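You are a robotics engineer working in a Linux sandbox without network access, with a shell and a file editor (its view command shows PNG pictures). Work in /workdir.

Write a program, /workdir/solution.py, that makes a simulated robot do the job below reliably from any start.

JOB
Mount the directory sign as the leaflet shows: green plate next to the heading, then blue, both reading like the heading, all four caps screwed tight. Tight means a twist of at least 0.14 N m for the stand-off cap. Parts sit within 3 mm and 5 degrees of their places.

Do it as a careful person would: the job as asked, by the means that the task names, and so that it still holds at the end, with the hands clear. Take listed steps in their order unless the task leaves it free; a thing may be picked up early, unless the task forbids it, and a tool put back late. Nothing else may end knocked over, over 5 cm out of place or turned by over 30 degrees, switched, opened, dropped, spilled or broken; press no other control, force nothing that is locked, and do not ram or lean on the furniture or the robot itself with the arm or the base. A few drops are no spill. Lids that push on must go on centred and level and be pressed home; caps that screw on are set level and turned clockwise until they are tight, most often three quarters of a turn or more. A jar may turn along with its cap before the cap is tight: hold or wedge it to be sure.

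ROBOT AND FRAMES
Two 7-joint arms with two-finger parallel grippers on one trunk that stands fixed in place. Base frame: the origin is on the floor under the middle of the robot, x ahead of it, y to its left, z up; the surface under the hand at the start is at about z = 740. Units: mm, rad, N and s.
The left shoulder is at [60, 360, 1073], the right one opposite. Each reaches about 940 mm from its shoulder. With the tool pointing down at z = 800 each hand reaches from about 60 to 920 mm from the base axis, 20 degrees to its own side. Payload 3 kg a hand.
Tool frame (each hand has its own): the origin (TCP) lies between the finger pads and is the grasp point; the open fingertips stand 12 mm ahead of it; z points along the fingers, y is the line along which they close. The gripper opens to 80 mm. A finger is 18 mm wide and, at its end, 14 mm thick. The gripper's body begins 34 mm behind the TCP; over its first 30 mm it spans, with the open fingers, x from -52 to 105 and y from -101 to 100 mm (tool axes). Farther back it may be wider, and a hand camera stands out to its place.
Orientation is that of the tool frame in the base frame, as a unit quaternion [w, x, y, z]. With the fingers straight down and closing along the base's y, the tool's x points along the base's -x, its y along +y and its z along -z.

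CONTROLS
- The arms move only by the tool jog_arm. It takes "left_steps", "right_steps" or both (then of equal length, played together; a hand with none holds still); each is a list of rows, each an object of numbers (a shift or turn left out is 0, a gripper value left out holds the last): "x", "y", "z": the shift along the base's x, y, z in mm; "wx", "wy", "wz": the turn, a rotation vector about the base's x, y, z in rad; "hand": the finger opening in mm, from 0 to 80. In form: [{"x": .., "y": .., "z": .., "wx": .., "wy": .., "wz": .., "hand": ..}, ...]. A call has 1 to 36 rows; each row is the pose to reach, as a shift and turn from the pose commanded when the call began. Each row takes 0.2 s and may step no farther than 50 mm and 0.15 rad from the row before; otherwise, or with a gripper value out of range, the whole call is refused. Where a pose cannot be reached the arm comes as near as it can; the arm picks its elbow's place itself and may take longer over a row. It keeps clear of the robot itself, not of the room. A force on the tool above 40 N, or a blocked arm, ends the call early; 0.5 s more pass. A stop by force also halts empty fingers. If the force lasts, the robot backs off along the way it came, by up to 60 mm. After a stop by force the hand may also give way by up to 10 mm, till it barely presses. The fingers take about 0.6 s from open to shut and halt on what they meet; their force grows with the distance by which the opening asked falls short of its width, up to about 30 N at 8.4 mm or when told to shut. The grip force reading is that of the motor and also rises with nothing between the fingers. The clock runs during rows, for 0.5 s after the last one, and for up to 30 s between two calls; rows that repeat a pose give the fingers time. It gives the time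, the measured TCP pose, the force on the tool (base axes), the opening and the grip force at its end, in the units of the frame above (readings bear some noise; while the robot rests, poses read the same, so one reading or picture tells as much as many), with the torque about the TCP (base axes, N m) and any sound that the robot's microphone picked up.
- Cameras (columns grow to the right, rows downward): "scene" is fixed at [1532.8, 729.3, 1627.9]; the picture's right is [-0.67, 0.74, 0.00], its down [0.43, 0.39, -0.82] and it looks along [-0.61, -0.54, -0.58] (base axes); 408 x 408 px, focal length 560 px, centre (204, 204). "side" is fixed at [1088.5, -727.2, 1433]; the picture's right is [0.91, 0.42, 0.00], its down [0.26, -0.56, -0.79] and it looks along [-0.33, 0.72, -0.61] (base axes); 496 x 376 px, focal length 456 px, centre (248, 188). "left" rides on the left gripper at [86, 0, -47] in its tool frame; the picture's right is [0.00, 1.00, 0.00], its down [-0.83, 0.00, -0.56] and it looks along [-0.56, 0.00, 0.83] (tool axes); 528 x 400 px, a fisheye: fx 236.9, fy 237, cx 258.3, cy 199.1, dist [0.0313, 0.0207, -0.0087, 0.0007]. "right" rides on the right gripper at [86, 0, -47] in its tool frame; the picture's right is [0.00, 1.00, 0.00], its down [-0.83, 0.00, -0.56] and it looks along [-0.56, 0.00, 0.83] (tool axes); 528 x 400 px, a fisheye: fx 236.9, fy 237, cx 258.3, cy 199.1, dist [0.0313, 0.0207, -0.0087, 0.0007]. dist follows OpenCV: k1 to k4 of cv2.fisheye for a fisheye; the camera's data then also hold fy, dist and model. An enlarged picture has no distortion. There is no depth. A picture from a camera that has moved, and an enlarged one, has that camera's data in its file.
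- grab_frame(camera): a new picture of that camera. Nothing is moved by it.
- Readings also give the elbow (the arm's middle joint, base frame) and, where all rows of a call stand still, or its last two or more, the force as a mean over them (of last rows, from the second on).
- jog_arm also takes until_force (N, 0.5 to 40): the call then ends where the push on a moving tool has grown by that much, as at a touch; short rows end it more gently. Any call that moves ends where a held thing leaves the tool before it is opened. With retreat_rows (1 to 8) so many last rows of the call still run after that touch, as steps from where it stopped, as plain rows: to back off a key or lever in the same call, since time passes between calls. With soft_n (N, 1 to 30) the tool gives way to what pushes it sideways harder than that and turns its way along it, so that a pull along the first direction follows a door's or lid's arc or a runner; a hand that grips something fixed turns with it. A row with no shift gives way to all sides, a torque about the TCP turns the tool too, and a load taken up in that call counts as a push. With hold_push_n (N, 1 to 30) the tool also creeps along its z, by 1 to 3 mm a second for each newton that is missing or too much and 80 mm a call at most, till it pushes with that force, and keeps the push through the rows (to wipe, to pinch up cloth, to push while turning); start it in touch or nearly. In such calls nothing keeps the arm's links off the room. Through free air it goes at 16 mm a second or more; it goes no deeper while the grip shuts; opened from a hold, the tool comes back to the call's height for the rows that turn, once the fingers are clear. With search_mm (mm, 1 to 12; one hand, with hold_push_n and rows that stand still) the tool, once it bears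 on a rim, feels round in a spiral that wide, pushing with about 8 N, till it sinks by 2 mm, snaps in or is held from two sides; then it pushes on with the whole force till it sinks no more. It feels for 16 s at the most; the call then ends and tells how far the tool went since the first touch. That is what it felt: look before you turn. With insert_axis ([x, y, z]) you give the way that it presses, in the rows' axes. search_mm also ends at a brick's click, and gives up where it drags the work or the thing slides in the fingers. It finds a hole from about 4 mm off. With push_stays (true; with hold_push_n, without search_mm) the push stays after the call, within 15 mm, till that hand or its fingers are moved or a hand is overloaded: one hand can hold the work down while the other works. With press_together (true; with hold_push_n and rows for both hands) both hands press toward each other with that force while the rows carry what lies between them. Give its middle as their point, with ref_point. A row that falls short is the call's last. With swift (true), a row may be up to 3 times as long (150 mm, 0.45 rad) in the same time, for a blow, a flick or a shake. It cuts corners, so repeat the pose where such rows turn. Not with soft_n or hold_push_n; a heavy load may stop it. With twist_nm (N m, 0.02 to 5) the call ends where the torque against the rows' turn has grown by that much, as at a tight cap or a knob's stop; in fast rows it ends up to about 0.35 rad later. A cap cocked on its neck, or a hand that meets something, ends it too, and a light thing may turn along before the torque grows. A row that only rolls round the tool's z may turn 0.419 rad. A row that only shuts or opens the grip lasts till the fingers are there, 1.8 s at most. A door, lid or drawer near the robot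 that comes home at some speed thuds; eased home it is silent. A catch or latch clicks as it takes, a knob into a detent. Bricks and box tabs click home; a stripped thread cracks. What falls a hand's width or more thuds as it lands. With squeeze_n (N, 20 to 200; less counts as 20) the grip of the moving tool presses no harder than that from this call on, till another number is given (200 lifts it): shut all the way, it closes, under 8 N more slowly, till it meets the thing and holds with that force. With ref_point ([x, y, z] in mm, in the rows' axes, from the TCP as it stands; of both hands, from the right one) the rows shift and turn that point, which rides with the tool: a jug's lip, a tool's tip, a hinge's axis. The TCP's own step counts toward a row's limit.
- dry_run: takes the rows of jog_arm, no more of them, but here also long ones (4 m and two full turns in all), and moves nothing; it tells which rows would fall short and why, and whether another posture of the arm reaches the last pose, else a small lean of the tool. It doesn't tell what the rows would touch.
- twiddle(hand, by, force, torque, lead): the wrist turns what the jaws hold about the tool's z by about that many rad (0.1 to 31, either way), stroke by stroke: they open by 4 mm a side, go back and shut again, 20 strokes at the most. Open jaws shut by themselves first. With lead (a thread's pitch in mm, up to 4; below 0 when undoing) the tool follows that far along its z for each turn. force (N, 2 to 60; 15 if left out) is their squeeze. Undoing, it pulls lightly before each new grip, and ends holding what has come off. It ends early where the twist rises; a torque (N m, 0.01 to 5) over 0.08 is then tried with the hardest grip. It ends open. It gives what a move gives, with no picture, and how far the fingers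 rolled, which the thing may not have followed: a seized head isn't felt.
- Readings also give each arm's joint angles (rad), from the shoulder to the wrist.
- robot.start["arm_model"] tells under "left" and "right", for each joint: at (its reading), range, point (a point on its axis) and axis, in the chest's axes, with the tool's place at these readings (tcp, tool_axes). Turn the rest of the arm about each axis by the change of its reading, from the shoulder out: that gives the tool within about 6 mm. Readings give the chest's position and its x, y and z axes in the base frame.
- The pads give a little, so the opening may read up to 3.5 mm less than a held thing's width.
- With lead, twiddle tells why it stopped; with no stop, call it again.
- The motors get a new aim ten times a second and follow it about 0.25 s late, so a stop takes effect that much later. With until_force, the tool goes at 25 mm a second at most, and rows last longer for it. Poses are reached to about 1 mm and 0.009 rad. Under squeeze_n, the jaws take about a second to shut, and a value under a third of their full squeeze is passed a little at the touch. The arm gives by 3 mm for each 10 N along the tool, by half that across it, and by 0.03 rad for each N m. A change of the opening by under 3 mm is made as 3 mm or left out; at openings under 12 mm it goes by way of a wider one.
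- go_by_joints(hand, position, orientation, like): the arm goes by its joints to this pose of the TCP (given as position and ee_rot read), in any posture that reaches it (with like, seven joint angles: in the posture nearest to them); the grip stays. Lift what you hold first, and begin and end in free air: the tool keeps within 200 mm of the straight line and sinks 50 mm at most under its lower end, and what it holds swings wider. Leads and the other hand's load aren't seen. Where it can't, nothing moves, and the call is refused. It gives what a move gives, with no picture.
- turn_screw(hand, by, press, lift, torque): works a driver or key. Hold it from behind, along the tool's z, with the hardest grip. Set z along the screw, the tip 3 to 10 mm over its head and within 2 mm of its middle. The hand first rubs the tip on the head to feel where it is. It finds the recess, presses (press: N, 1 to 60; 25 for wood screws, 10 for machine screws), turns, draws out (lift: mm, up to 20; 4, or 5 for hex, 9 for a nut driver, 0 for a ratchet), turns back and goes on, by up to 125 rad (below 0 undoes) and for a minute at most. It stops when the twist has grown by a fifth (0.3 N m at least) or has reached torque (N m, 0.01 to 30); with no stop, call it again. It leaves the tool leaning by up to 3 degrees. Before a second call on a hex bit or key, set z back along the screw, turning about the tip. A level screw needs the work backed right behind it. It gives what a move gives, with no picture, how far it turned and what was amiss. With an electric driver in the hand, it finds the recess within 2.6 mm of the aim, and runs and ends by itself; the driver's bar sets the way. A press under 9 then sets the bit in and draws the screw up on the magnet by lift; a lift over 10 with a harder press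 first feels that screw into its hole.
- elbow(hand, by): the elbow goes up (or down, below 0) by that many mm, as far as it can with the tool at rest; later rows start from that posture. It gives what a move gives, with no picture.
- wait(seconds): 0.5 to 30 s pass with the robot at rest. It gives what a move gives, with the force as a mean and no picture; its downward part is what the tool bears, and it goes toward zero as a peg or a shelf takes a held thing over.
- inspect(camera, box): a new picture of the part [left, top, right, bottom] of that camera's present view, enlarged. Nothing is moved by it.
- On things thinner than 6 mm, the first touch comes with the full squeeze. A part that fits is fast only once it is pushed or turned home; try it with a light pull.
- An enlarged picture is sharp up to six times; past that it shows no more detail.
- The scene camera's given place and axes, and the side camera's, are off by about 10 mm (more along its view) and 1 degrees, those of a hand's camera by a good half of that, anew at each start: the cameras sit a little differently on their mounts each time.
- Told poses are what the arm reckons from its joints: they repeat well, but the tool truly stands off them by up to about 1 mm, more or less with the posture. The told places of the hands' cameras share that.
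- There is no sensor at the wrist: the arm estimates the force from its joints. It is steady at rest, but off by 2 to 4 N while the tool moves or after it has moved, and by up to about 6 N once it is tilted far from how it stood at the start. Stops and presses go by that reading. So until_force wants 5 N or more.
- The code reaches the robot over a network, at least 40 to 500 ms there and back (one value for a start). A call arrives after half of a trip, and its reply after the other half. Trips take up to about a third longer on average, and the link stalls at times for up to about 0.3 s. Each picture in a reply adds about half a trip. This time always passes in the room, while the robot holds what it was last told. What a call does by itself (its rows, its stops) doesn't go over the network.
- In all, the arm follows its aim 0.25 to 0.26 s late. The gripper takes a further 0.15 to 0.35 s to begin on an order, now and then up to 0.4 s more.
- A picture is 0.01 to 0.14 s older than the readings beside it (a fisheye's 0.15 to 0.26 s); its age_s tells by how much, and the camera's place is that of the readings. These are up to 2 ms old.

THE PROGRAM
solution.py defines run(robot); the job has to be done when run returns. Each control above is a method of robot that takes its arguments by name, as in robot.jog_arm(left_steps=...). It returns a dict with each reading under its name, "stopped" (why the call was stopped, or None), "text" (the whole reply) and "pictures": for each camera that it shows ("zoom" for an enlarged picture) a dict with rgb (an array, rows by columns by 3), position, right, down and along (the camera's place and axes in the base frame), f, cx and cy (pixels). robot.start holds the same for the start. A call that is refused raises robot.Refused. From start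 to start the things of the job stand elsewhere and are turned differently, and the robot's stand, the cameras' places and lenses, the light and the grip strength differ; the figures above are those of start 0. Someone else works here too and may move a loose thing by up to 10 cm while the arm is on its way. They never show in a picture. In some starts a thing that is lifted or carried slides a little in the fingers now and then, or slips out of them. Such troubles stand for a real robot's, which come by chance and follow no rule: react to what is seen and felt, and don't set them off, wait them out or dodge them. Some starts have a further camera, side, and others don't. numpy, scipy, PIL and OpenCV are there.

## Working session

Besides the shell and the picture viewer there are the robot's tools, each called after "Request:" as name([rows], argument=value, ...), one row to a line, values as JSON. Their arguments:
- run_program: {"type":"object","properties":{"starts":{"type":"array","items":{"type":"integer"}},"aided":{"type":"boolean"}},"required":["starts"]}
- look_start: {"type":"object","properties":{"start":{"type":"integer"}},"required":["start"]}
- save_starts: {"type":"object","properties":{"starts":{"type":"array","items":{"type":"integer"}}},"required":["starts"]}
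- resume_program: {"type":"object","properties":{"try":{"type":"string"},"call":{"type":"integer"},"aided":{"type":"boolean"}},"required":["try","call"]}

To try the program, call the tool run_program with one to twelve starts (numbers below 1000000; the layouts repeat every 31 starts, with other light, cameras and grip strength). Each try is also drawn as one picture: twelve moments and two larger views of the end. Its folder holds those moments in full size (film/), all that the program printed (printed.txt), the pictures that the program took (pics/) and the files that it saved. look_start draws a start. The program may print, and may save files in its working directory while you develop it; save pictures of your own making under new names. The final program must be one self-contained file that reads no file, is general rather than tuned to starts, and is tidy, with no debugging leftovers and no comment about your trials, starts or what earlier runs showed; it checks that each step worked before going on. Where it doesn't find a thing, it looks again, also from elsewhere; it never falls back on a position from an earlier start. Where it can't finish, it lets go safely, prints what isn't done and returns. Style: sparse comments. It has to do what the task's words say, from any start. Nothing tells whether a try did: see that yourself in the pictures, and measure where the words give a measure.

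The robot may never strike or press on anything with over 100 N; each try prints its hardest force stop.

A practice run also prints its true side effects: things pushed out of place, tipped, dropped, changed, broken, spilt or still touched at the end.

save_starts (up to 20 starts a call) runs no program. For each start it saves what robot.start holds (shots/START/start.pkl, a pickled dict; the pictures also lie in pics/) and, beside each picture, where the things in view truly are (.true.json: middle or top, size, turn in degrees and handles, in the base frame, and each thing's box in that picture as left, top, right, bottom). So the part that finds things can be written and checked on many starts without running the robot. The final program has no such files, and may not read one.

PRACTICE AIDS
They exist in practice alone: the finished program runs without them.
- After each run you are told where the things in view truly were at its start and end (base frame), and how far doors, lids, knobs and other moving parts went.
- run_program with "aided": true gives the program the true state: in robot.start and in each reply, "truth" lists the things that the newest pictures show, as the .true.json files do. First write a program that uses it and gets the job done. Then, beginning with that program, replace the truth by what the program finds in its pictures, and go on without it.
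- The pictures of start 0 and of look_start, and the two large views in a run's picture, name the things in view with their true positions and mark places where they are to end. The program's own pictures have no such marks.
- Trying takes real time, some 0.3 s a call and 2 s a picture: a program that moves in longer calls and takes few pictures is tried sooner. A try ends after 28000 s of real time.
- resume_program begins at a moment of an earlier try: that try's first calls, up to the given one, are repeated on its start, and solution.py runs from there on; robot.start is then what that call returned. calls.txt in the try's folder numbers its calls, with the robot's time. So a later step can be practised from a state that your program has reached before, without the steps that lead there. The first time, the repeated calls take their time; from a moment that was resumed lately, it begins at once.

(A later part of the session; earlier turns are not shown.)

```bash
cd /workdir && cat sim.py; cat drops.py; cat dbg.py; ls; ls runs 2>/dev/null | tail -5
```

```text
"""Kinematic dry run of the job with ideal sight: finds dead ends of the planning."""
import t6,dev,sys,os,time,copy
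from t6 import *
G=dev.__dict__
SLIP=float(os.environ.get('SLIP',0)); MOVE=os.environ.get('MOVE'); VERB=os.environ.get('V')
class V: blockers=[]; eye=0*Z
def simulate(s,seed):
    rs=np.random.RandomState(s+1000*seed); w,A=world_of(s); link=A[0].link; link.state=dict(link.state); ev=[]
    w.parts=[Part(p.kind,p.centre+rs.randn(3)*[1.5,1.5,0],p.axis) for p in w.parts]; w.leaflet=nudged(w.leaflet,rs.randn(6)*[1.5,1.5,0,0,0,.004]); w.panel=nudged(w.panel,rs.randn(6)*[1.5,1.5,0,0,0,.004])
    true=list(w.parts); plates=dict(w.plates); on={BARREL:set(),CAP:set()}; S=dict(drag=None,index=None,laid=set()); p00=w.panel
    J=Job.__new__(Job); J.world,J.arms,J.active,J.surveys,J.overview,J.places,J.way_back=w,A,A[0],0,[],[],None
    def setpose(a,pose):
        link.state[a.name+'_position']=pose[0].copy(); link.state[a.name+'_ee_rot']=np.roll(Rotation.from_matrix(pose[1]).as_quat(),1); link.state[a.name+'_elbow']=a.posture(pose)[3]; a.aim=pose
    def settle(p,scatter=0):
        for _ in range(200):
            c=p.centre+rs.randn(3)*[scatter,scatter,0]; ring=np.array([13*level(t) for t in np.arange(8)*np.pi/4]); f=w.floor(c+ring); ob=w.obstacles()
            if not scatter or (np.ptp(f)==0 and ob.distances(at_height(c,f[0]+10)[None])[ob.weights==1].min()>12): break
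            scatter+=1
        ax=p.axis*(np.sign(p.axis[2]) if p.kind is BARREL and abs(p.axis[2])>.1 else 1); t=np.arccos(np.clip(ax[2],-1,1))
        if scatter and rs.rand()<.3: ax=level(rs.rand()*6.28)
        else: ax=Z.copy() if t<np.arctan2(p.kind.radius,p.kind.height/2) else -Z if t>2.5 else unit(at_height(ax,0))
        q=Part(p.kind,c,ax); q.centre=at_height(c,w.floor(c)+q.half_height); true.append(q); return q
    def jog(a,steps,opening=None,**k):
        start=a.aim
        for st in steps[::max(len(steps)//4,1)]:
            if isinstance(a.load,Part) and rs.rand()<SLIP and 'until_force' not in k and opening is None:
                setpose(a,stepped(start,st)); q=settle(a.load.placed(a.pose),6); ev.append(f'drop{q.centre.round()}t{np.degrees(q.tilt):.0f}'); a.load=None; w.lost_at=a.pose[0]; raise Miss('slip')
        goal=stepped(start,steps[-1]); sp=a.posture(goal)[0]
        if sp>721: ev.append(f'SPAN{sp:.0f}')
        setpose(a,goal)
        if opening is not None: link.state[a.name+'_opening']=opening
        return False
    Arm.jog=jog; Arm.zoom=lambda *a:V(); Arm.frame=lambda *a:V()
    def grip(a,width): a.width=width-1; link.state[a.name+'_opening']=a.width
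    Arm.grip=grip; Arm.slips_round=lambda a:True
    def find_part(view,spot,kinds,floor):
        c=[p for p in true if apart(p.centre,spot)<14 and p.kind in kinds]; return Part(c[0].kind,c[0].centre,c[0].axis) if c else None
    G['find_part']=find_part; G['find_held']=lambda v,e:e; G['find_stud']=lambda v,tip,f:tip; G['measure_plate']=lambda v,p,*a:p
    def drag(arms,places):
        g,i,sh=PD(arms,places); S['drag']=i,sh; ev.append(f'<{g.arm.name[0]}{i} {sh[0]:.0f},{sh[1]:.0f}>'); return g,i,sh
    G['plan_drag']=drag
    def survey(j):
        aside=35*level(2.4*j.surveys)*(j.surveys>0); j.surveys+=1
        if S['drag']: i,sh=S['drag']; w.panel=nudged(dragged(w.panel,i,sh)[-1],rs.randn(6)*[1,1,0,0,0,.00015*np.linalg.norm(sh)]); S['drag']=None
        for a in sorted(A,key=lambda a:a is not j.active):
            for x,y in SURVEY_STOPS: j.move(a,(np.array([x,a.side*y,HIGH])+aside,tool_axes(0)),80)
    def find_parts(j):
        w.parts=[p for p in w.parts if any(apart(p.centre,q.centre)<3 for q in true)]
        for q in list(true):
            if all(apart(p.centre,q.centre)>14 for p in w.parts):
                with suppress(Unreachable): j.identify(q.centre,(BARREL,CAP))
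    def find_plates(j): w.plates={n:f for n,f in plates.items() if n not in w.mounted}
    Job.survey,Job.find_parts,Job.find_plates=survey,find_parts,find_plates
    def measure_panel(j,arm):
        for side in(-1,1): j.go_and_see(to_world(w.panel,[[side*STUD_SPAN,row,15] for row in(RULE_ROW,PLATE_ROW['blue'])]).mean(0),890,[arm])
    Job.measure_panel=measure_panel
    def sees(j,kind,i):
        j.go_and_see(w.stud(i,(PANEL_TOP if kind is BARREL else PLATE_TOP+1.5)+kind.height/2),830)
        if i in on[kind]: w.filled[kind].add(i)
        return i in on[kind]
    Job.sees_on_stud=sees
    def sees_mounted(j,n): j.go_and_see(w.plate_seat(n)[0],930,along=Z); return n in S['laid']
    Job.sees_mounted=sees_mounted
    def close_on(j,g):
        CO(j,g); true[:]=[p for p in true if np.linalg.norm(p.centre-g.pose[0])>14 or g.width<10 or g.width>40]
    Job.close_on=close_on
    def release(a,opening):
        if isinstance(a.load,Part):
            p=a.load.placed(a.pose); i=[i for i in range(4) if apart(p.centre,w.stud(i))<3]
            if i: on[p.kind].add(i[0]); ev.append(f'{p.kind.name[0]}{i[0]}{a.name[0]}')
            else: q=settle(p); ev.append(f'set{a.name[0]}{q.centre.round().astype(int)}'+(f't{np.degrees(q.tilt):.0f}' if q.tilt>.1 else ''))
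        elif a.load is not None: S['laid'].add(a.load[0]); ev.append(a.load[0]+a.name[0])
        a.load=None; link.state[a.name+'_opening']=opening
    Arm.release=release
    def tighten(j,i): on[CAP].add(i); TI(j,i)
    Job.tighten=tighten
    if MOVE:
        q=true.pop(rs.randint(8)); w.parts.remove(q); q=settle(q,50); ev.append(f'moved{q.centre.round()}')
    w.parts=[]; bad=[]; G['print']=lambda *a:(ev.append('!'+a[0][11:][-42:]) if 'slip' not in a[0] else 0)
    t0=time.time()
    try: J.run(); ok='ok'
    except Stuck as e: ok='STUCK'
    ev=[e for e,_ in groupby(ev)]
    odd=ok!='ok' or any(e[0] in '!S' for e in ev)
    print(s,seed,ok,f'{time.time()-t0:.0f}s','turn %.0f'%np.degrees(step_between(p00,w.panel)[5]),'sets',sum(e[:3]=='set' for e in ev),'drags',sum(e[0]=='<' for e in ev),' '.join(ev) if odd or VERB else '',flush=True)
    del G['print']; return w,A,true
PD,CO,TI=plan_drag,Job.close_on,Job.tighten
if __name__=='__main__':
    for seed in map(int,os.environ.get('SEEDS','0').split()):
        for s in map(int,sys.argv[1:]): simulate(s,seed)


# DEV: lets things fall on the way, to practise the recovery
_f0 = Arm.follow
_D = dict(rs=None, left=dict(plate=2, barrel=1, cap=2))
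def _follow(self, frames, opening=None):
    if _D['rs'] is None: _D['rs'] = np.random.RandomState(int(abs(self.pose[0].sum()) * 10) % 100000)
    rs = _D['rs']
    if self.load is not None and len(frames) > 4:
        what = self.load.kind.name if isinstance(self.load, Part) else 'plate'
        if _D['left'][what] and rs.rand() < (0.7 if what == 'plate' else 0.35):
            _D['left'][what] -= 1
            n = max(int(len(frames) * rs.uniform(0.35, 1.0)), 1)
            _f0(self, frames[:n])
            self.release(self.width + 10); self.world.lost_at = self.pose[0]
            print(f'DROP {what} at {self.pose[0].round()} {n}/{len(frames)}')
            raise Miss('what was held has slipped out')
    return _f0(self, frames, opening)
Arm.follow = _follow


# ================= DEV ONLY =================
import pickle as _pk, traceback as _tb, time as _time
np.set_printoptions(precision=2, suppress=True, linewidth=200)
_RAW = []
_LOG, _CALLS, _S = [], [], dict(n=0, truth=None, link=None, cpu=0)
def _plain(o):
    if isinstance(o, View): return ('view', o._id, o._mount.copy())
    if isinstance(o, Part): return ('part', o.kind.name, o.centre.copy(), o.axis.copy())
    if isinstance(o, Kind): return ('kind', o.name)
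    if isinstance(o, (list, tuple)): return type(o)(_plain(i) for i in o)
    if isinstance(o, dict): return {k: _plain(v) for k, v in o.items()}
    if callable(o) or isinstance(o, (Arm, Grasp)): return None
    return o
def _p(*a): print(f"  [{_S['n']} t{_S['link'].state['t']:.0f}]", *a, flush=True)
_c0 = Link.call
def _call(self, control, **k):
    _S['link'] = self
    r = _c0(self, control, **k); _S['n'] += 1
    if r.get('truth'): _S['truth'] = r['truth']
    _RAW.append((control, k, {a: b for a, b in r.items() if a not in ('pictures', 'truth', 'arm_model')}))
    if r.get('stopped') and 'until_force' not in k and 'twist_nm' not in k: _p('STOP', r['stopped'][:100])
    extra = {a: b for a, b in r.items() if not a.startswith(('left', 'right', 'chest', 'stopped')) and a not in ('t', 'text', 'stopped', 'truth', 'pictures', 'arm_model') and b}
    if extra: _p('EXTRA', extra)
    if 'heard' in r.get('text', '') or 'sound' in r.get('text', ''): _p('SOUND', r['text'][-300:])
    return r
Link.call = _call
_v0, _corr = View.__init__, Camera.correct
def _correct(self, mount): self._mount = np.array(mount); _corr(self, mount)
Camera.correct = _correct
def _vinit(self, picture, tool, opening, mount):
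    _v0(self, picture, tool, opening, mount); self._id = len(_LOG)
    _LOG.append(dict(pic=picture, tool=tool, opening=opening, mount=np.array(mount), truth=_S['truth'], call=_S['n']))
View.__init__ = _vinit
def _near(name, c):
    T = [t for t in _S['truth'] or [] if name in t['name'] and 'centre' in t]
    if not T: return ''
    t = min(T, key=lambda t: np.linalg.norm(np.array(t['centre']) - c))
    return f"err {c - t['centre']} tilt {t.get('tilt')} yaw {t.get('yaw')}"
def _show(name, a, r):
    if isinstance(r, Part):
        return f"{r.kind.name} {r.centre} tilt {np.degrees(r.tilt):.1f} m {match(a[0], part_outline(r, a[0].eye)):.2f} {_near(r.kind.name, r.centre)}"
    if name == 'find_stud': return f"{r} shift {r - a[1]} m {match(a[0], stud_outline(r, a[2], a[0].eye)):.2f}"
    if name == 'fit_mount': return f"mount {r[0] * [1, 1, 1, 57.3, 57.3, 57.3]} panel {r[1][0]} {np.degrees(heading(r[1][1][:, 0])):.2f}"
    if isinstance(r, tuple) and len(r) == 2 and np.shape(r[1]) == (3, 3):
        return f"{r[0]} yaw {np.degrees(heading(r[1][:, 0])):.2f} tilt {np.degrees(np.arccos(min(r[1][2, 2], 1))):.1f} " + _near({'measure_plate': 'door plate', 'find_plate': 'door plate', 'find_panel': 'panel'}.get(name, '--'), r[0])
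    if name == 'find_blobs': return str([tuple(int(v) for v in b[:2]) for b in r])
    if name == 'find_boards': return str([b[0][:2].round() for b in r])
    return str(r)
def _wrap(name):
    f = globals()[name]
    def g(*a, **k):
        rec = dict(f=name, a=_plain(a), call=_S['n']); _CALLS.append(rec); t0 = _time.process_time()
        ids = [v._id for v in (a[0] if isinstance(a[0], list) else [a[0]])]
        try: r = f(*a, **k)
        except Miss as m: _p(f'#{len(_CALLS) - 1}', name, ids, 'MISS', m); raise
        rec['r'] = _plain(r); _p(f'#{len(_CALLS) - 1}', name, ids, _show(name, a, r), f'({_time.process_time() - t0:.1f}s)')
        return r
    globals()[name] = g
for _n in ('find_panel', 'find_leaflet', 'find_boards', 'find_plate', 'turn_to_read', 'find_blobs', 'find_part', 'find_held', 'find_stud', 'measure_plate', 'fit_mount'): _wrap(_n)
def _trace(cls, name, show=lambda self, a, r: r):
    f = getattr(cls, name)
    def g(self, *a, **k):
        r = f(self, *a, **k); _p(name, show(self, a, r)); return r
    setattr(cls, name, g)
def _st(arm): return f"{arm.name} {arm.pose[0]} yaw {arm.coordinates(arm.pose)[5]:.2f} F {arm.reading('ft_force')} op {arm.opening} g {arm.reading('grip_force')}"
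_trace(Arm, 'lower', lambda s, a, r: f"short {r:.1f} {_st(s)}")
_trace(Arm, 'slips_round', lambda s, a, r: f"{r} {[x[2].get(s.name + '_opening') for x in _RAW[-14:]]} g {_S.get('g')} {_near('cap', s.pose[0])} {_near('panel', s.world.panel[0])}")
def _rollshow(s, a, r): return f"{a[0]:.2f} -> {r:.2f} {_near('cap', s.pose[0])}"
_r0 = Arm.roll
def _roll(self, *a, **k):
    r = _r0(self, *a, **k)
    if k: _S['g'] = self.reading('grip_force'); _p('stroke', _rollshow(self, a, r))
    return r
Arm.roll = _roll
_trace(Arm, 'grip', lambda s, a, r: _st(s))
_trace(Job, 'measure_panel', lambda s, a, r: f"{s.world.panel[0]} {np.degrees(heading(s.world.panel[1][:, 0])):.2f} {_near('panel', s.world.panel[0])}")
_trace(Job, 'sees_on_stud', lambda s, a, r: f"{a[0].name} {a[1]} {r} panel {s.world.panel[0]}")
_trace(Job, 'sees_mounted')
_pd = plan_drag
def plan_drag(arms, places):
    g, i, sh = _pd(arms, places); w = arms[0].world; c, e = flat(w.panel[0]), flat(w.panel[1][:, 0]); n = round(np.linalg.norm(sh) / 10)
    for _ in range(n): c, e = trail(c, e, flat(STUDS[i]), flat(sh) / n)
    _p('DRAG', places, g.arm.name, i, sh, 'tilt', np.arccos(min(-g.pose[1][2, 2], 1)).round(2), 'expect', np.round(c, 1), np.degrees(np.angle(e)).round(1))
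    return g, i, sh
_run = run
def run(robot):
    try: _run(robot)
    except Exception: _tb.print_exc(file=__import__('sys').stdout)
    finally: _pk.dump(dict(views=_LOG, calls=_CALLS, raw=_RAW), open('log.pkl', 'wb'))
import builtins as _b
_out = open('trace.txt', 'w')
def print(*a, **k):
    k.pop('file', None); k.pop('flush', None); _b.print(*a, **k, file=_out, flush=True)
    if not str(a[0]).startswith(('  [', 'stroke')): _b.print(*a, **k)
__pycache__
b1.py
cases.pkl
dbg.py
dev.py
drops.py
e1.py
e2.py
e3.py
e4.py
e5.py
e6.py
e7.py
e8.py
fits.pkl
lay.py
mk
mont.py
o1.txt
o2.txt
ov.py
pics
runs
scores.pkl
sh.py
shots
sim.py
slips.pkl
solution.py
src
src_015
src_018
start0
sub.py
t1.py
t10.py
t11.py
t12.py
t13.py
t14.py
t15.py
t16.py
t17.py
t18.py
t19.py
t2.py
t20.py
t21.py
t22.py
t23.py
t24.py
t25.py
t26.py
t27.py
t28.py
t29.py
t3.py
t30.py
t31.py
t32.py
t33.py
t34.py
t35.py
t36.py
t37.py
t38.py
t4.py
t5.py
t6.py
t7.py
t8.py
t9.py
tile.py
tmp_a.py
top.py
tr
v
vis0.py
x_tight.py
xb.py
019_start6
020_start11
020_start16
020_start29
020_start7
```

```bash
cd /workdir && cat src/p2_view.py src/p3_survey.py
```

```text
# ---------------------------------------------------------------- pictures and edge fitting

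class Camera:
    """A hand camera at one moment; mount is how it sits off its told place, in its own axes."""

    def __init__(self, picture, told, tool, opening, mount):
        self.focal = np.array([picture["f"], picture.get("fy", picture["f"])])
        self.middle = np.array([picture["cx"], picture["cy"]]) - 0.5
        self.dist = picture["dist"] if picture.get("model") == "fisheye" else None
        self.size = np.array(picture["rgb"].shape[1::-1])
        self.told, self.tool, self.opening = told, tool, opening
        self.blockers = []
        self.correct(mount)

    def correct(self, mount):
        self.eye, self.axes = nudged(self.told, mount)

    def pixels(self, points):
        return project((points - self.eye) @ self.axes, self.focal, self.dist) + self.middle

    def scale(self, point):
        return self.focal[0] / max((point - self.eye) @ self.axes[:, 2], 1)

    def sees(self, points, border=3):
        q = self.pixels(points)
        seen = np.all((q > border) & (q < self.size - 1 - border), -1)
        if self.dist is not None:
            seen &= np.linalg.norm(q - self.middle, axis=-1) < 1.1 * self.focal[0]
        eye, local = to_local(self.tool, self.eye), to_local(self.tool, points)
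        local[..., 1] = np.abs(local[..., 1])
        gap = self.opening / 2
        for low, high in (([-10, gap - 0.7, -14], [10, gap + 16, 13]),
                          ([-13, gap + 3, -40], [13, gap + 32, -10]),
                          ([-55, -110, -120], [34, 110, -33])):
            seen &= ~crosses_box(eye * [1, 0, 1], local, low, high)
        for frame, half in self.blockers:
            seen &= ~crosses_box(to_local(frame, self.eye), to_local(frame, points), -half, half)
        return seen


class View(Camera):
    def __init__(self, picture, tool, opening, mount):
        super().__init__(picture, told_frame(picture), tool, opening, mount)
        self.smooth = cv2.GaussianBlur(picture["rgb"].astype(np.float32), (0, 0), 0.8)
        self.fields = {}

    def colours(self, points):
        return sample(self.smooth, self.pixels(points))

    def field(self, blur):
        if blur not in self.fields:
            self.fields[blur] = edge_field(self.smooth, blur)
        return self.fields[blur]


def told_frame(picture):
    u, _, vt = np.linalg.svd([picture[key] for key in ("right", "down", "along")])
    return np.array(picture["position"], float), (u @ vt).T


def edge_field(image, blur):
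    """Edge direction as a doubled angle, with a length that levels off at 1 for clear edges."""
    soft = cv2.GaussianBlur(image, (0, 0), blur)
    gx, gy = (cv2.Sobel(soft, -1, *order) * (blur + 0.5) / 8 for order in ((1, 0), (0, 1)))
    xx, yy, xy = (gx * gx).sum(2), (gy * gy).sum(2), (gx * gy).sum(2)
    return np.dstack([xx - yy, 2 * xy]) / (xx + yy + 30)[..., None]


def project(rays, focal, dist):
    if dist is None:
        return focal * rays[..., :2] / np.maximum(rays[..., 2:], 1e-3)
    off = np.maximum(np.linalg.norm(rays[..., :2], axis=-1, keepdims=True), 1e-9)
    angle = np.minimum(np.arctan2(off, rays[..., 2:]), 1.7)
    return focal * rays[..., :2] / off * angle * (1 + sum(k * angle ** (2 * i + 2) for i, k in enumerate(dist)))


def sample(image, pixels):
    listed = np.clip(pixels, -2, 4000).reshape(-1, 2).astype(np.float32)
    rows = np.resize(listed, (len(listed) // 1024 + 1, 1024, 2))
    values = cv2.remap(image, rows, None, cv2.INTER_LINEAR, borderMode=cv2.BORDER_REPLICATE)
    values = values.reshape(rows.size // 2, -1)
    return values[:len(listed)].reshape(*pixels.shape[:-1], values.shape[1])


# An outline is an array of rows [point, tangent, weight]; hidden edges have the weight 0.

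def segment(a, b, count, weight=1.0):
    points = a + (b - a) * (np.arange(count)[:, None] + 0.5) / count
    return np.c_[points, np.tile(np.r_[unit(b - a), weight], (count, 1))]


def arc(centre, u, v, radius, start, end, count, weight=1.0):
    a = start + (end - start) * (np.arange(count)[:, None] + 0.5) / count
    return np.c_[centre + radius * (np.cos(a) * u + np.sin(a) * v), np.cos(a) * v - np.sin(a) * u,
                 np.full(count, weight)]


def facing(eye, point, axis, radius):
    """Axes across a cylinder, the first toward the eye, and the half angle of its visible side."""
    toward = eye - point - axis * ((eye - point) @ axis) + 1e-6
    u = unit(toward)
    return u, np.cross(axis, u), np.arccos(min(radius / np.linalg.norm(toward), 0.999))


def flanks(foot, top, u, v, radius, half, count, weight=1.0):
    sides = (radius * (np.cos(half) * u + side * np.sin(half) * v) for side in (-1, 1))
    return [segment(foot + side, top + side, count, weight * (half > 0.5)) for side in sides]


def part_outline(part, eye):
    kind, axis = part.kind, part.axis
    u, v, half = facing(eye, part.centre, axis, kind.radius)
    ends = [part.centre + side * axis * (kind.height / 2 - bevel) for side, bevel in zip((-1, 1), kind.bevels)]
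    rows = flanks(*ends, u, v, kind.radius, half, 8)
    for side, end, bevel in zip((-1, 1), ends, kind.bevels):
        face = part.centre + side * axis * kind.height / 2
        shown = side * (unit(eye - face) @ axis) > 0.12
        rows.append(arc(end, u, v, kind.radius, -half, half, 14, float(half > 0.5 and (not shown or bevel > 0.7))))
        rows.append(arc(face, u, v, kind.radius - bevel, 0, 2 * np.pi, 28, float(shown)))
        rows.append(arc(face, u, v, kind.bore, 0, 2 * np.pi, 12, float(shown and (side < 0 or kind is BARREL))))
    return np.vstack(rows)


def stud_outline(tip, floor, eye):
    u, v, half = facing(eye, tip, Z, STUD_RADIUS)
    foot = at_height(tip, tip[2] - STUD_TOP + floor)
    return np.vstack(flanks(foot, tip - Z, u, v, STUD_RADIUS, half, 10)
                     + [arc(foot, u, v, STUD_RADIUS, -1.2, 1.2, 6, float(floor == PANEL_TOP and half > 1)),
                        arc(tip, u, v, STUD_RADIUS - 1, 0, 2 * np.pi, 14)])


def rule_outline(panel):
    rows = []
    for side in (-1, 1):
        row = RULE_ROW + side * RULE_HALF[1]
        rows.append(segment(*to_world(panel, [[-RULE_HALF[0], row, 0], [RULE_HALF[0], row, 0]]), 30))
        end = side * RULE_HALF[0]
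        rows.append(segment(*to_world(panel, [[end, RULE_ROW - 0.4, 0], [end, RULE_ROW + 0.4, 0]]), 3))
    return np.vstack(rows)


def rim_outline(frame, half, eye, count, sign=1):
    """The silhouette of a slab seen from above; frame lies in its middle."""
    rows, local = [], to_local(frame, eye)
    for a, b in ((0, 1), (1, 0)):
        for side in (-1, 1):
            ends = np.zeros((2, 3))
            ends[:, a], ends[:, b] = side * half[a], (half[b] - 5) * np.array([-1, 1])
            ends[:, 2] = half[2] * (-1 if side * local[a] > half[a] else 1)
            rows.append(segment(*to_world(frame, ends), int(count * half[b] / half[0]) + 2))
    return np.vstack(rows)


def plate_outline(plate, eye):
    holes = to_world(plate, [[side * STUD_SPAN, 0, PLATE_HALF[2]] for side in (-1, 1)])
    return np.vstack([rim_outline(plate, PLATE_HALF, eye, 50)]
                     + [arc(hole, *plate[1].T[:2], 4.0, 0, 2 * np.pi, 24) for hole in holes])


def normals(view, outline):
    q = view.pixels(outline[:, :3])
    along = unit(view.pixels(outline[:, :3] + 0.1 * outline[:, 3:6]) - q + 1e-12)
    return q, along[:, ::-1] * [-1, 1]


def visible(view, outline):
    return outline[(outline[:, 6] > 0) & view.sees(outline[:, :3])]


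def agreement(field, pixels, n):
    return (sample(field, pixels) * np.c_[n[:, 0] ** 2 - n[:, 1] ** 2, 2 * n[:, 0] * n[:, 1]]).sum(-1)


def support(view, outline, blur, shifts=np.zeros((1, 3))):
    """For each shift of the outline, its summed agreement with the picture's edges; and the points' count."""
    outline = visible(view, outline)
    pixels = view.pixels(outline[:, :3] + shifts[:, None])
    return agreement(view.field(blur), pixels, normals(view, outline)[1]).sum(1), len(outline)


def nearest_edges(view, outline, reach):
    q, n = normals(view, outline)
    steps = np.arange(-reach - 1, reach + 1.01, 0.5)
    lines = q[:, None] + steps[:, None] * n[:, None]
    profile = sum(sample(view.smooth, lines + k * (n[:, ::-1] * [1, -1])[:, None]) for k in (-1.2, 0, 1.2)) / 3
    slope = np.linalg.norm(profile[:, 2:] - profile[:, :-2], axis=2)
    before, here, after, steps = slope[:, :-2], slope[:, 1:-1], slope[:, 2:], steps[2:-2]
    merit = (here >= before) * (here >= after) * here / (here + 10) * np.exp(-0.5 * (steps / reach) ** 2)
    best = np.arange(len(q)), merit.argmax(1)
    a, b, c = before[best], here[best], after[best]
    offset = steps[best[1]] + np.clip(0.25 * (a - c) / np.minimum(a - 2 * b + c, -1e-6), -0.5, 0.5)
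    weight = outline[:, 6] * view.sees(outline[:, :3], reach + 2)
    return q + offset[:, None] * n, n, weight * (merit[best] > 0) * (b > 2) * b / (b + 10), weight


def fit_edges(views, model, guess, spread, reaches):
    """Fits the parameters of model(x, view) to the edges; also gives the share of the outline that was found."""
    x, spread = np.array(guess, float), np.array(spread, float)
    free = np.flatnonzero(spread)
    for reach in reaches:
        matches = [nearest_edges(view, model(x, view), reach) for view in views]
        weight, in_sight = (np.concatenate([m[i] for m in matches]) for i in (2, 3))

        def residuals(y):
            return np.concatenate([((view.pixels(model(y, view)[:, :3]) - m[0]) * m[1]).sum(1)
                                   for view, m in zip(views, matches)])

        error = residuals(x)
        jacobian = np.stack([(residuals(x + 1e-3 * spread * (np.arange(len(x)) == i)) - error) * 1e3
                             for i in free], 1)
        weight = weight * (np.abs(jacobian).max(1) < 3e3)
        step, drift = np.zeros(len(free)), (x - guess)[free] / spread[free]
        for _ in range(6):
            w = weight / (1 + ((error + jacobian @ step) / (0.3 * reach)) ** 2)
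            step = -np.linalg.solve(jacobian.T @ (jacobian * w[:, None]) + np.eye(len(free)),
                                    jacobian.T @ (w * error) + drift)
        x[free] += step * spread[free]
    found = (weight > 0.25) & (np.abs(residuals(x)) < 0.6 * reaches[-1])
    return x, found.sum() / max(in_sight.sum(), 12)


# ---------------------------------------------------------------- finding things on the table

CELL = 3.0
CHART = np.stack(np.broadcast_arrays(*np.ix_(np.arange(260, 1080, CELL), np.arange(-640, 640, CELL)), 0), -1)


class Chart:
    """Views redrawn as seen from straight above at a height, in colours relative to the table's."""

    def __init__(self, views, z):
        self.points = CHART + np.multiply.outer(z, Z)
        self.layers = []
        for view in views:
            seen = cv2.erode(view.sees(self.points).astype(np.uint8), np.ones((5, 5))) > 0
            weight = seen * unit(view.eye - self.points)[..., 2] ** 4
            colour = view.colours(self.points) + 2
            self.layers.append((weight, colour / table_colour(colour[seen])))
        self.cover = sum(weight for weight, _ in self.layers)
        self.edges = [self.mean(lambda colour: edge_field(100 * colour, 1.2)[..., i]) for i in (0, 1)]

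    def mean(self, feature):
        total = sum(weight * feature(colour) for weight, colour in self.layers)
        return (total / (self.cover + 0.01)).astype(np.float32)

    def search(self, lines, mask, inside, outside, yaws, count, allowed=lambda yaw: 1):
        """The best places (score, x, y, yaw) for a shape with edges on the lines and the mask only inside."""
        best, best_yaw = np.full(mask.shape, -np.inf), np.zeros(mask.shape)
        half = int(np.linalg.norm(np.vstack([lines[:, :3], inside, outside]), axis=1).max() / CELL) + 2

        def gather(image, points, weights):
            kernel = np.zeros((2 * half + 1,) * 2, np.float32)
            np.add.at(kernel, tuple(np.rint(points[:, :2] / CELL).astype(int).T + half), weights / len(points))
            return cv2.filter2D(image, -1, kernel, borderType=cv2.BORDER_CONSTANT)

        for yaw in yaws:
            R = turn(yaw * Z).T
            doubled = 2 * (heading(lines[:, 3:].T) + yaw)
            score = (gather(self.edges[0], lines[:, :3] @ R, np.cos(doubled))
                     - gather(self.edges[1], lines[:, :3] @ R, np.sin(doubled))
                     + gather(mask, inside @ R, 1.0) - gather(mask, outside @ R, 0.7)) * allowed(yaw)
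            best_yaw[score > best] = yaw
            best = np.maximum(best, score)
        return [(best[at], *self.points[at][:2], best_yaw[at]) for at in peaks(best, count, 100)]

    def rectangles(self, half, mask, count=1):
        inside = grid(*(np.linspace(8 - h, h - 8, 14) for h in half), [0])
        return self.search(border(half), mask, inside, border(half + 10)[:, :3], np.radians(range(0, 180, 2)), count)


def table_colour(colours):
    tint, middle = np.log(colours[:, ::2] / colours[:, 1:2]), np.zeros(2)
    for _ in range(8):
        distance = np.linalg.norm(tint - middle, axis=1)
        near = distance <= max(0.15, np.quantile(distance, 0.05))
        middle = np.median(tint[near], 0)
    return np.median(colours[near], 0)


def tints(colour):
    return np.log(colour[..., 0] / colour[..., 1]), np.log(colour[..., 2] / colour[..., 1]), colour.mean(-1)


def is_board(colour):
    red, blue, light = tints(colour)
    return (red > 0.1) & (blue < -1.35 * red) & (blue > -0.9) & (light > 0.95)


def is_panel(colour):
    red, blue, _ = tints(colour)
    return (red > 0.08) & (blue < -0.04) & ~is_board(colour)


def is_paper(colour):
    red, blue, light = tints(colour)
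    return (light > 1.1) & (np.abs(red - 0.05) < 0.15) & (np.abs(blue + 0.1) < 0.22)


def is_plate(colour, name):
    red, blue, _ = tints(colour)
    return (red < -0.15) & (blue < 0) if name == "green" else (red < 0) & (blue > 0.2)


def peaks(score, count, spacing):
    score, found = score.astype(np.float32), []
    for _ in range(count):
        found.append(np.unravel_index(score.argmax(), score.shape))
        cv2.circle(score, (int(found[-1][1]), int(found[-1][0])), int(spacing / CELL), -9, -1)
    return found


def border(half):
    ring = np.array([[1, 1, 0], [-1, 1, 0], [-1, -1, 0], [1, -1, 0], [1, 1, 0]]) * np.r_[half, 0]
    return np.vstack([segment(a, b, int(np.linalg.norm(b - a) / 4)) for a, b in zip(ring, ring[1:])])


def fit_flat(views, frame, outline, reaches):
    """Refines the place and turn of something that lies flat; outline takes a frame and the eye."""
    x, share = fit_edges(views, lambda x, view: outline(nudged(frame, x), view.eye), np.zeros(6),
                         [10, 10, 0, 0, 0, 0.05], reaches)
    return nudged(frame, x), share


def slab_outline(half, thickness):
    return lambda top, eye: rim_outline(shifted(top, -thickness / 2 * Z), np.r_[half, thickness / 2], eye, 40)


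def find_panel(views, before):
    """The panel's frame lies in the middle of its face, with y toward the heading."""
    chart = Chart(views, PANEL_TOP - 3)
    mask = chart.mean(lambda colour: is_panel(colour) | is_plate(colour, "green") | is_plate(colour, "blue"))
    score, x, y, yaw = chart.rectangles(PANEL_HALF, mask)[0]
    if score < 0.9:
        raise Miss("the panel is not to be seen")
    outline = slab_outline(PANEL_HALF, PANEL_TOP - TABLE)
    panel, _ = fit_flat(views, flat_frame(x, y, yaw, PANEL_TOP), outline, (6, 4, 3, 2))
    choices = [panel, compose(panel, flat_frame(0, 0, np.pi, 0))]
    if before is not None:
        return max(choices, key=lambda choice: choice[1][:, 0] @ before[1][:, 0])
    lettering = [max(heading_contrast(view, choice) for view in views) for choice in choices]
    if max(lettering) < 1.5 * min(lettering):
        raise Miss("the panel's heading is not to be seen")
    return choices[np.argmax(lettering)]


def heading_contrast(view, panel):
    points = to_world(panel, grid(np.arange(-60, 61, 2), np.arange(66, 87, 2), [0]))
    return np.ptp(np.quantile(view.colours(points)[:, 1], [0.1, 0.9])) * view.sees(points).all()


def find_boards(views):
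    chart = Chart(views, BOARD_TOP)
    mask = chart.mean(lambda colour: is_board(colour) | is_plate(colour, "green") | is_plate(colour, "blue"))
    outline = slab_outline(BOARD_HALF, BOARD_TOP - TABLE)
    return [fit_flat(views, flat_frame(x, y, yaw, BOARD_TOP), outline, (5, 3, 2))[0]
            for score, x, y, yaw in chart.rectangles(BOARD_HALF, mask, 2) if score > 0.7]


def leaflet_outline(leaflet, _):
    """The leaflet's frame lies in the middle of its lower edge, with x pointing out of its face."""
    low, high = (to_world(leaflet, [[x, -LEAFLET_HALF, z], [x, LEAFLET_HALF, z]])
                 for x, z in ((0, 0), (-LEAFLET_LEAN, LEAFLET_HEIGHT)))
    return np.vstack([segment(*low, 50), segment(*high, 20), segment(low[0], high[0], 30), segment(low[1], high[1], 30)])


def find_leaflet(views, panel):
    chart = Chart(views, TABLE + 1)
    along = np.linspace(8 - LEAFLET_HALF, LEAFLET_HALF - 8, 50)
    outside = np.vstack([grid([9, 16], along, [0]), grid(np.linspace(-12, 0, 10), [-235, -222, 222, 235], [0])])

    def faces_panel(yaw):
        offset = (panel[0] - chart.points) @ turn(yaw * Z)
        return (np.abs(offset[..., 0] - 270) < 180) & (np.abs(offset[..., 1]) < 250)

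    places = chart.search(segment(-LEAFLET_HALF * Y, LEAFLET_HALF * Y, 100), chart.mean(is_paper),
                          grid([-12, -6], along, [0]), outside, np.radians(range(0, 360, 3)), 4, faces_panel)
    guesses = [compose(flat_frame(x, y, yaw, TABLE + 1), flat_frame(0, slide, 0, 0))
               for _, x, y, yaw in places for slide in range(-120, 121, 6)]
    guess = max(guesses, key=lambda frame: sum(support(v, leaflet_outline(frame, v.eye), 2.5)[0][0] for v in views))
    leaflet, share = fit_flat(views, guess, leaflet_outline, (8, 6, 4, 3, 2))
    if share < 0.25:
        raise Miss("the leaflet is not to be seen")
    return leaflet


def find_plate(views, name):
    """A plate's frame, on the rack or wherever it has fallen; it may be half a turn off."""
    best = 0.55, None
    for z in RAIL_TOP + 3, TABLE + 5, BARREL_TOP, STUD_TOP + 3:
        chart = Chart(views, z)
        score, x, y, yaw = chart.rectangles(PLATE_HALF[:2], chart.mean(lambda colour: is_plate(colour, name)))[0]
        plate = flat_frame(x, y, yaw, z)
        for spread, reaches in ([4, 4, 8, 0, 0.1, 0.03], (8, 6, 4)), ([3, 3, 4, 0.005, 0.05, 0.02], (6, 4, 3, 2)):
            plate, share = fit_plate(views, plate, spread, reaches)
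        if score > 0.6 and share > best[0]:
            best = share, plate
        if best[0] > 0.8:
            break
    if best[1] is None:
        raise Miss(f"the {name} plate is not to be seen")
    return best[1]


def fit_plate(views, plate, spread, reaches):
    x, share = fit_edges(views, lambda x, view: plate_outline(nudged(plate, x), view.eye), np.zeros(6), spread, reaches)
    return nudged(plate, x), share


def turn_to_read(views, plate, name):
    """Turns a plate's frame so that x runs in its reading direction, as its arrow tells."""
    u, v = np.meshgrid(np.arange(44.0, 104), np.arange(-21.0, 22), indexing="ij")
    arrow = (u > 60) & (np.abs(v) < np.where(u < 74, 5, 89 - u))
    arrow = cv2.GaussianBlur(arrow.astype(np.float32), (0, 0), 1.5)[5:-5, 3:-3]
    match = {1: 0, -1: 0}
    for side in match:
        points = to_world(plate, np.dstack([side * u, v, np.full_like(u, PLATE_HALF[2])]))
        for view in views:
            if view.sees(points).all():
                red = view.colours(points)[..., 0]
                ink = red - red[:, [1, 2, -3, -2]].mean(1, keepdims=True)
                match[side] = max(match[side], cv2.matchTemplate(ink, arrow, cv2.TM_CCOEFF_NORMED).max())
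    side = max(match, key=match.get)
    if match[side] < max(0.8, match[-side] + 0.08):
        raise Miss(f"the {name} plate's arrow is not to be seen")
    return compose(plate, flat_frame(0, 0, np.pi * (side != ARROW_SIDE[name]), 0))


def find_blobs(views, floor, likelihood):
    """Spots that differ from their surroundings, the clearest and likeliest first."""
    chart = Chart(views, cv2.blur(floor(CHART), (5, 5)) + 8)

    def oddness(colour):
        image = np.clip(110 * colour, 0, 255).astype(np.uint8)
        odd = np.minimum(np.linalg.norm(image - cv2.medianBlur(image, 17).astype(np.float32), axis=2), 70)
        odd = cv2.dilate(cv2.erode(odd, np.ones((2, 2)), anchor=(0, 0)), np.ones((2, 2)), anchor=(1, 1))
        return cv2.GaussianBlur(odd, (0, 0), 1.7)

    odd = chart.mean(oddness)
    rods = [cv2.line(np.zeros((17, 17), np.uint8), *(tuple(int(round(8 + end * v)) for v in level(angle)[:2])
                                                    for end in (-8, 8)), 1) for angle in np.arange(12) * np.pi / 12]
    streaks = np.max([cv2.morphologyEx(odd, cv2.MORPH_OPEN, rod) for rod in rods], 0)
    score = (odd - streaks) * likelihood(chart.points)
    summits = score * (score == cv2.dilate(score, np.ones((5, 5))))
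    return [chart.points[at] for at in peaks(summits, 40, 18) if summits[at] > 2]
```

```bash
cd /workdir && cat src/p4_close.py; cat t6.py; ls runs/020_start29 runs/020_start16; cat runs/020_start29/printed.txt | cut -c1-150 | head -30
```

```text
# ---------------------------------------------------------------- measuring from close by

FINE = (10, 7, 5, 4, 3)


def match(view, outline):
    """How well the picture's edges follow an outline, give or take a quarter of a millimetre."""
    offsets = np.linspace(-0.25, 0.25, 5) * view.scale(outline[:, :3].mean(0))
    q, n = normals(view, visible(view, outline))
    return agreement(view.field(1.5), q + offsets[:, None, None] * n, n).max(0).sum() / max(len(q), 20)


def best_shift(view, outline, radius, axes=(X, Y)):
    """The shift within a plane at which the outline agrees best with the picture, and how well."""
    scale = view.scale(outline[:, :3].mean(0))
    step = max(0.7, 1.5 / scale, radius / 15)
    shifts = grid(*[np.arange(-radius, radius + 0.1, step)] * 2) @ np.array(axes)
    total, count = support(view, outline, round(max(0.45 * step * scale, 1)), shifts)
    return shifts[total.argmax()], total.max() / max(count, 20)


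def fit_part(view, part, spread, axes=np.eye(3)):
    def varied(x):
        return Part(part.kind, part.centre + axes @ x[:3], turn(axes @ x[3:]) @ part.axis)

    return varied(fit_edges([view], lambda x, _: part_outline(varied(x), view.eye), np.zeros(6), spread, FINE)[0])


def best_part(view, guesses, radius, spread, doubt=lambda part: 0, axes=np.eye(3), plane=(X, Y)):
    """The fit that explains most of the picture's edges, if it explains them well."""
    def evidence(part):
        total, count = support(view, part_outline(part, view.eye), 1.5)
        return total[0] - 0.35 * count - doubt(part)

    found = []
    for guess in guesses:
        shift, score = best_shift(view, part_outline(guess, view.eye), radius, plane)
        found.append((score, Part(guess.kind, guess.centre + shift, guess.axis)))
    part = max((fit_part(view, part, spread, axes) for _, part in sorted(found, key=lambda f: -f[0])[:8]), key=evidence)
    return part if match(view, part_outline(part, view.eye)) > 0.6 else None


def find_part(view, spot, kinds, floor):
    """The barrel or cap that stands, leans or lies near a spot; floor gives the heights under points."""
    ring = np.array([level(angle) for angle in np.radians(range(0, 360, 15))])

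    def lowest_floor(part):
        end = part.centre - np.sign(part.axis[2]) * part.axis * part.kind.height / 2
        return floor(end - part.kind.radius * unit(Z - part.axis * part.axis[2] + 1e-6))

    def leans(part):
        return abs(part.tilt - np.rint(part.tilt / (np.pi / 2)) * np.pi / 2) > 0.15

    def unsupported(part):
        under = floor(part.centre + np.vstack([ring, 0.3 * ring]) * (part.kind.radius + 3))
        gap = np.abs(part.centre[2] - part.half_height - under).min()
        return np.clip(gap - 2.5, 0, 8) + 8 * (leans(part) and under.max() <= lowest_floor(part))

    guesses = []
    for kind in kinds:
        axes = [Z, *unit(Z + 0.4 * ring[::3]), *(ring[:12] if kind is BARREL else [-Z, *ring[::2]])]
        for axis in axes:
            guess = Part(kind, spot, axis)
            guesses.append(Part(kind, at_height(spot, floor(spot) + guess.half_height), axis))
    part = best_part(view, guesses, 14, [3, 3, 4, 0.2, 0.2, 0.2], unsupported)
    if part is None:
        return None
    if part.kind is BARREL and part.axis[2] < 0:
        part.axis = -part.axis
    spread = [1, 1, 0, 0.03, 0.03, 0.03]
    if leans(part):
        heights = np.array([lowest_floor(part)])
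    else:
        quarters = np.rint(part.tilt / (np.pi / 2))
        part.axis = unit(at_height(part.axis, 0)) if quarters == 1 else (1 - quarters) * Z
        heights, spread[3:] = floor(part.centre + 6 * ring), (0, 0, 0.05 * (quarters == 1))
    height = heights[np.abs(heights + part.half_height - part.centre[2]).argmin()] + part.half_height
    part.centre = view.eye + (part.centre - view.eye) * (height - view.eye[2]) / (part.centre[2] - view.eye[2])
    return fit_part(view, part, spread)


def find_held(view, expected):
    """The part between the fingers, which may have slid or turned there."""
    axes = view.tool[1]
    guesses = [Part(expected.kind, expected.centre + aside * axes[:, 1], turn(angle * axes[:, 1]) @ expected.axis)
               for angle in (0, -0.15, 0.15, -0.3, 0.3, -0.5, 0.5) for aside in (0, -1.2, 1.2)]

    def change(part):
        return 10 * np.linalg.norm(part.axis - expected.axis) + 0.3 * np.linalg.norm(part.centre - expected.centre)

    part = best_part(view, guesses, 9, [2, 1, 2, 0.01, 0.15, 0.01], change, axes, axes.T[::2])
    if part is None:
        raise Miss(f"the {expected.kind.name} is not to be seen between the fingers")
    return part


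def find_stud(view, tip, floor):
    shift, _ = best_shift(view, stud_outline(tip, floor, view.eye), 12)
    x, _ = fit_edges([view], lambda x, _: stud_outline(tip + x, floor, view.eye), shift, [1, 1, 0], FINE)
    if match(view, stud_outline(tip + x, floor, view.eye)) < 0.55:
        raise Miss("the stud is not where it was")
    return tip + x


def measure_plate(view, plate, spread, reaches):
    plate, share = fit_plate([view], plate, spread, reaches)
    if share < 0.55:
        raise Miss("the plate is not where it should be")
    return plate


def panel_outline(panel, floors, eye):
    tips = to_world(panel, STUDS) + (STUD_TOP - PANEL_TOP) * Z
    return np.vstack([rule_outline(panel)] + [stud_outline(tip, floor, eye) for tip, floor in zip(tips, floors)])


def fit_mount(far, near, panel):
    """How a camera sits on its mount, from views of the bare panel with the hand turned different ways."""
    def placed(x, view):
        view.correct(x[:6])
        return nudged(panel, x[6:])

    def outline(x, view):
        return panel_outline(placed(x, view), [PANEL_TOP] * 4, view.eye)

    def errors(y):
        off = [(view.pixels(to_world(placed(y * spread, view), STUDS)) - q) * w[:, None] for view, q, w in marks]
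        return np.r_[y, np.ravel(off)]

    spread = np.array([6, 6, 14, 0.012, 0.012, 0.012, 8, 8, 0.5, 0, 0, 0.03])
    rim = slab_outline(PANEL_HALF, PANEL_TOP - TABLE)
    x, _ = fit_edges(far, lambda x, view: rim(placed(x, view), view.eye), np.zeros(12), spread, (8, 6, 4, 3, 2, 2))
    marks = []
    for view in far + near:
        shift, score = best_shift(view, outline(x, view), 18) if view in near else (0, 0.5)
        points = to_world(placed(x, view), STUDS) + shift
        marks.append((view, view.pixels(points), view.sees(points) * max(score, 0) / view.scale(points.mean(0)) ** 0.5))
    x = least_squares(errors, x / np.maximum(spread, 1e-9), loss="soft_l1").x * spread
    x, share = fit_edges(near, outline, x, spread, (10, 8, 6, 5, 4, 3, 3))
    if share < 0.5:
        raise Miss("the panel's studs are not to be seen clearly")
    return x[:6], nudged(panel, x[6:] * [1, 1, 0, 1, 1, 1])


from dev import *
import sys,time,copy
class FakeLink:
    def __init__(s,d): s.state=d
def world_of(s):
    T=truth_of(s); w=World(); w.leaflet_margin=6; g=lambda n:[t for t in T if t['name']==n]
    F=lambda t,z,o=0:flat_frame(*t['centre'][:2],np.radians(t['yaw']+o),z)
    w.panel=F(g('directory panel')[0],PANEL_TOP)
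    pb=g('plate board')[0]; w.rack=F(pb,746,90)
    w.boards=[w.rack,F(g('stand-off board')[0],746,90) if g('stand-off board') else flat_frame(750,385,0,746)]
    if g('directory leaflet'): w.leaflet=compose(F(g('directory leaflet')[0],741,-90),flat_frame(96,0,0,0))
    else: w.leaflet=find_leaflet(startviews(s),w.panel)
    w.plates={n:F(g(n+' door plate')[0],760.5) for n in PLATE_ROW}
    for k in (BARREL,CAP):
        for t in g('stand-off '+k.name):
            c=np.array(t['centre']); ax=Z.copy()
            if t['tilt']>60: ax=level(np.radians(t['yaw']+LY))
            elif t['tilt']>5:
                l=to_local(w.boards[1],c)[:2]; i=np.argmax(np.abs(l)-BOARD_HALF); d=w.boards[1][1][:,i]*np.sign(l[i])
                ax=np.cos(np.radians(t['tilt']))*Z+np.sin(np.radians(t['tilt']))*d
            w.parts.append(Part(k,c,ax))
    d=pickle.load(open(f'shots/{s}/start.pkl','rb')); L=FakeLink(d)
    return w,[Arm(L,w,n) for n in('left','right')]
LY=90
def dragged(panel, index, shift):
    c,e=flat(panel[0]),flat(panel[1][:,0]); n=round(np.linalg.norm(shift)/10)
    for _ in range(n): c,e=trail(c,e,flat(STUDS[index]),flat(shift)/n)
    return [flat_frame(c.real,c.imag,np.angle(e),PANEL_TOP)]
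import os; SEED=int(os.environ.get("SEED",0)); PARTS=os.environ.get("PARTS")
if __name__=='__main__':
  for s in map(int,sys.argv[1:]):
    t0=time.time(); w,A=world_of(s); o=[s]
    rng=lambda:' '.join('/'.join(str(len(turning_range(a,i))) for a in A) for i in range(4))
    order = sorted(range(4), key=lambda index: min(apart(w.stud(index), arm.shoulder) for arm in A)); places=[*order,*PLATE_ROW,*order[::-1]]; p00=w.panel; parts=list(w.parts)
    rs=np.random.RandomState(s+100*SEED)
    for n in range(10):
        pl=places[n]
        for k in range(7):
            if within_reach(A,pl): break
            try: g,i,sh=plan_drag(A,places[n:])
            except Miss as m: o.append('NODRAG'); break
            w.panel=nudged(dragged(w.panel,i,sh)[-1],rs.randn(6)*[1,1,0,0,0,.00015*np.linalg.norm(sh)]); o.append(f"<{g.arm.name[0]}{i} {sh[0]:.0f},{sh[1]:.0f} {np.degrees(step_between(p00,w.panel)[5]):.0f}d{'p' if g.pose[1][2,2]>-.99 else ''}>")
        else: o.append('FAIL')
        if pl in PLATE_ROW: g=plate_grasp(A,pl); o.append(g and f'{g.arm.name[0]}{g.cost:.0f}'); w.plates.pop(pl); w.mounted.append(pl)
        else:
            o.append(f'{pl}:'+'/'.join(str(len(turning_range(a,pl))) for a in A)); k=BARREL if n<4 else CAP; w.filled[k].add(pl)
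            w.parts.remove([p for p in w.parts if p.kind is k][-1]) if any(p.kind is k for p in w.parts) else 0
    if not PARTS: print(*o,round(time.time()-t0),flush=True); continue
    w,A=world_of(s)
    o.append('|')
    for p in w.parts:
        r=''.join(f'{a.name[0]}{g[0].cost:.0f}' for a in A for g in [part_grasps(a,p,[0]) if p.tilt<.6 else []] if g)
        if not r:
            gs=[(g.cost+60*landing(p.seen_from(g.pose))[0],g) for a in A for g in part_grasps(a,p,PITCHES)[:30]]
            if gs:
                g=min(gs,key=lambda x:x[0])[1]; sd=set_down_pose(g.arm,p.seen_from(g.pose),A,p.centre)
                r=f'[{g.arm.name[0]}{g.cost:.0f} p{np.degrees(np.arccos(-g.pose[1][2,2])):.0f} t{np.degrees(landing(p.seen_from(g.pose))[0]):.0f} sp{g.arm.posture(g.pose)[0]:.0f}{"" if sd else " NOSPOT"}]'
            else: r=f'NONE{p.centre}'
        o.append(r)
    print(*o,round(time.time()-t0),flush=True)
runs/020_start16:
calls.txt
film
film.png
log.pkl
pics
printed.txt
solution.py
trace.txt

runs/020_start29:
calls.txt
film
film.png
log.pkl
pics
printed.txt
solution.py
trace.txt
Trouble in mounting a barrel: what was held has slipped out.
DROP barrel at [626. 113. 818.] 7/9
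Trouble in mounting a barrel: what was held has slipped out.
Trouble in mounting a barrel: no barrel is found within reach.
Trouble in mounting a barrel: the left arm met something on its way down.
Trouble in mounting a barrel: no barrel is found within reach.
Trouble in mounting a barrel: no barrel is found within reach.
Trouble in mounting a barrel: no barrel is found within reach.
Trouble in mounting a barrel: no barrel is found within reach.
Trouble in mounting a barrel: no barrel is found within reach.
Trouble in mounting a barrel: no barrel is found within reach.
Trouble in mounting a barrel: no barrel is found within reach.
Gave up mounting a barrel.
Not done: 2 barrels not mounted, 4 caps not tight, the green plate not mounted, the blue plate not mounted.
```

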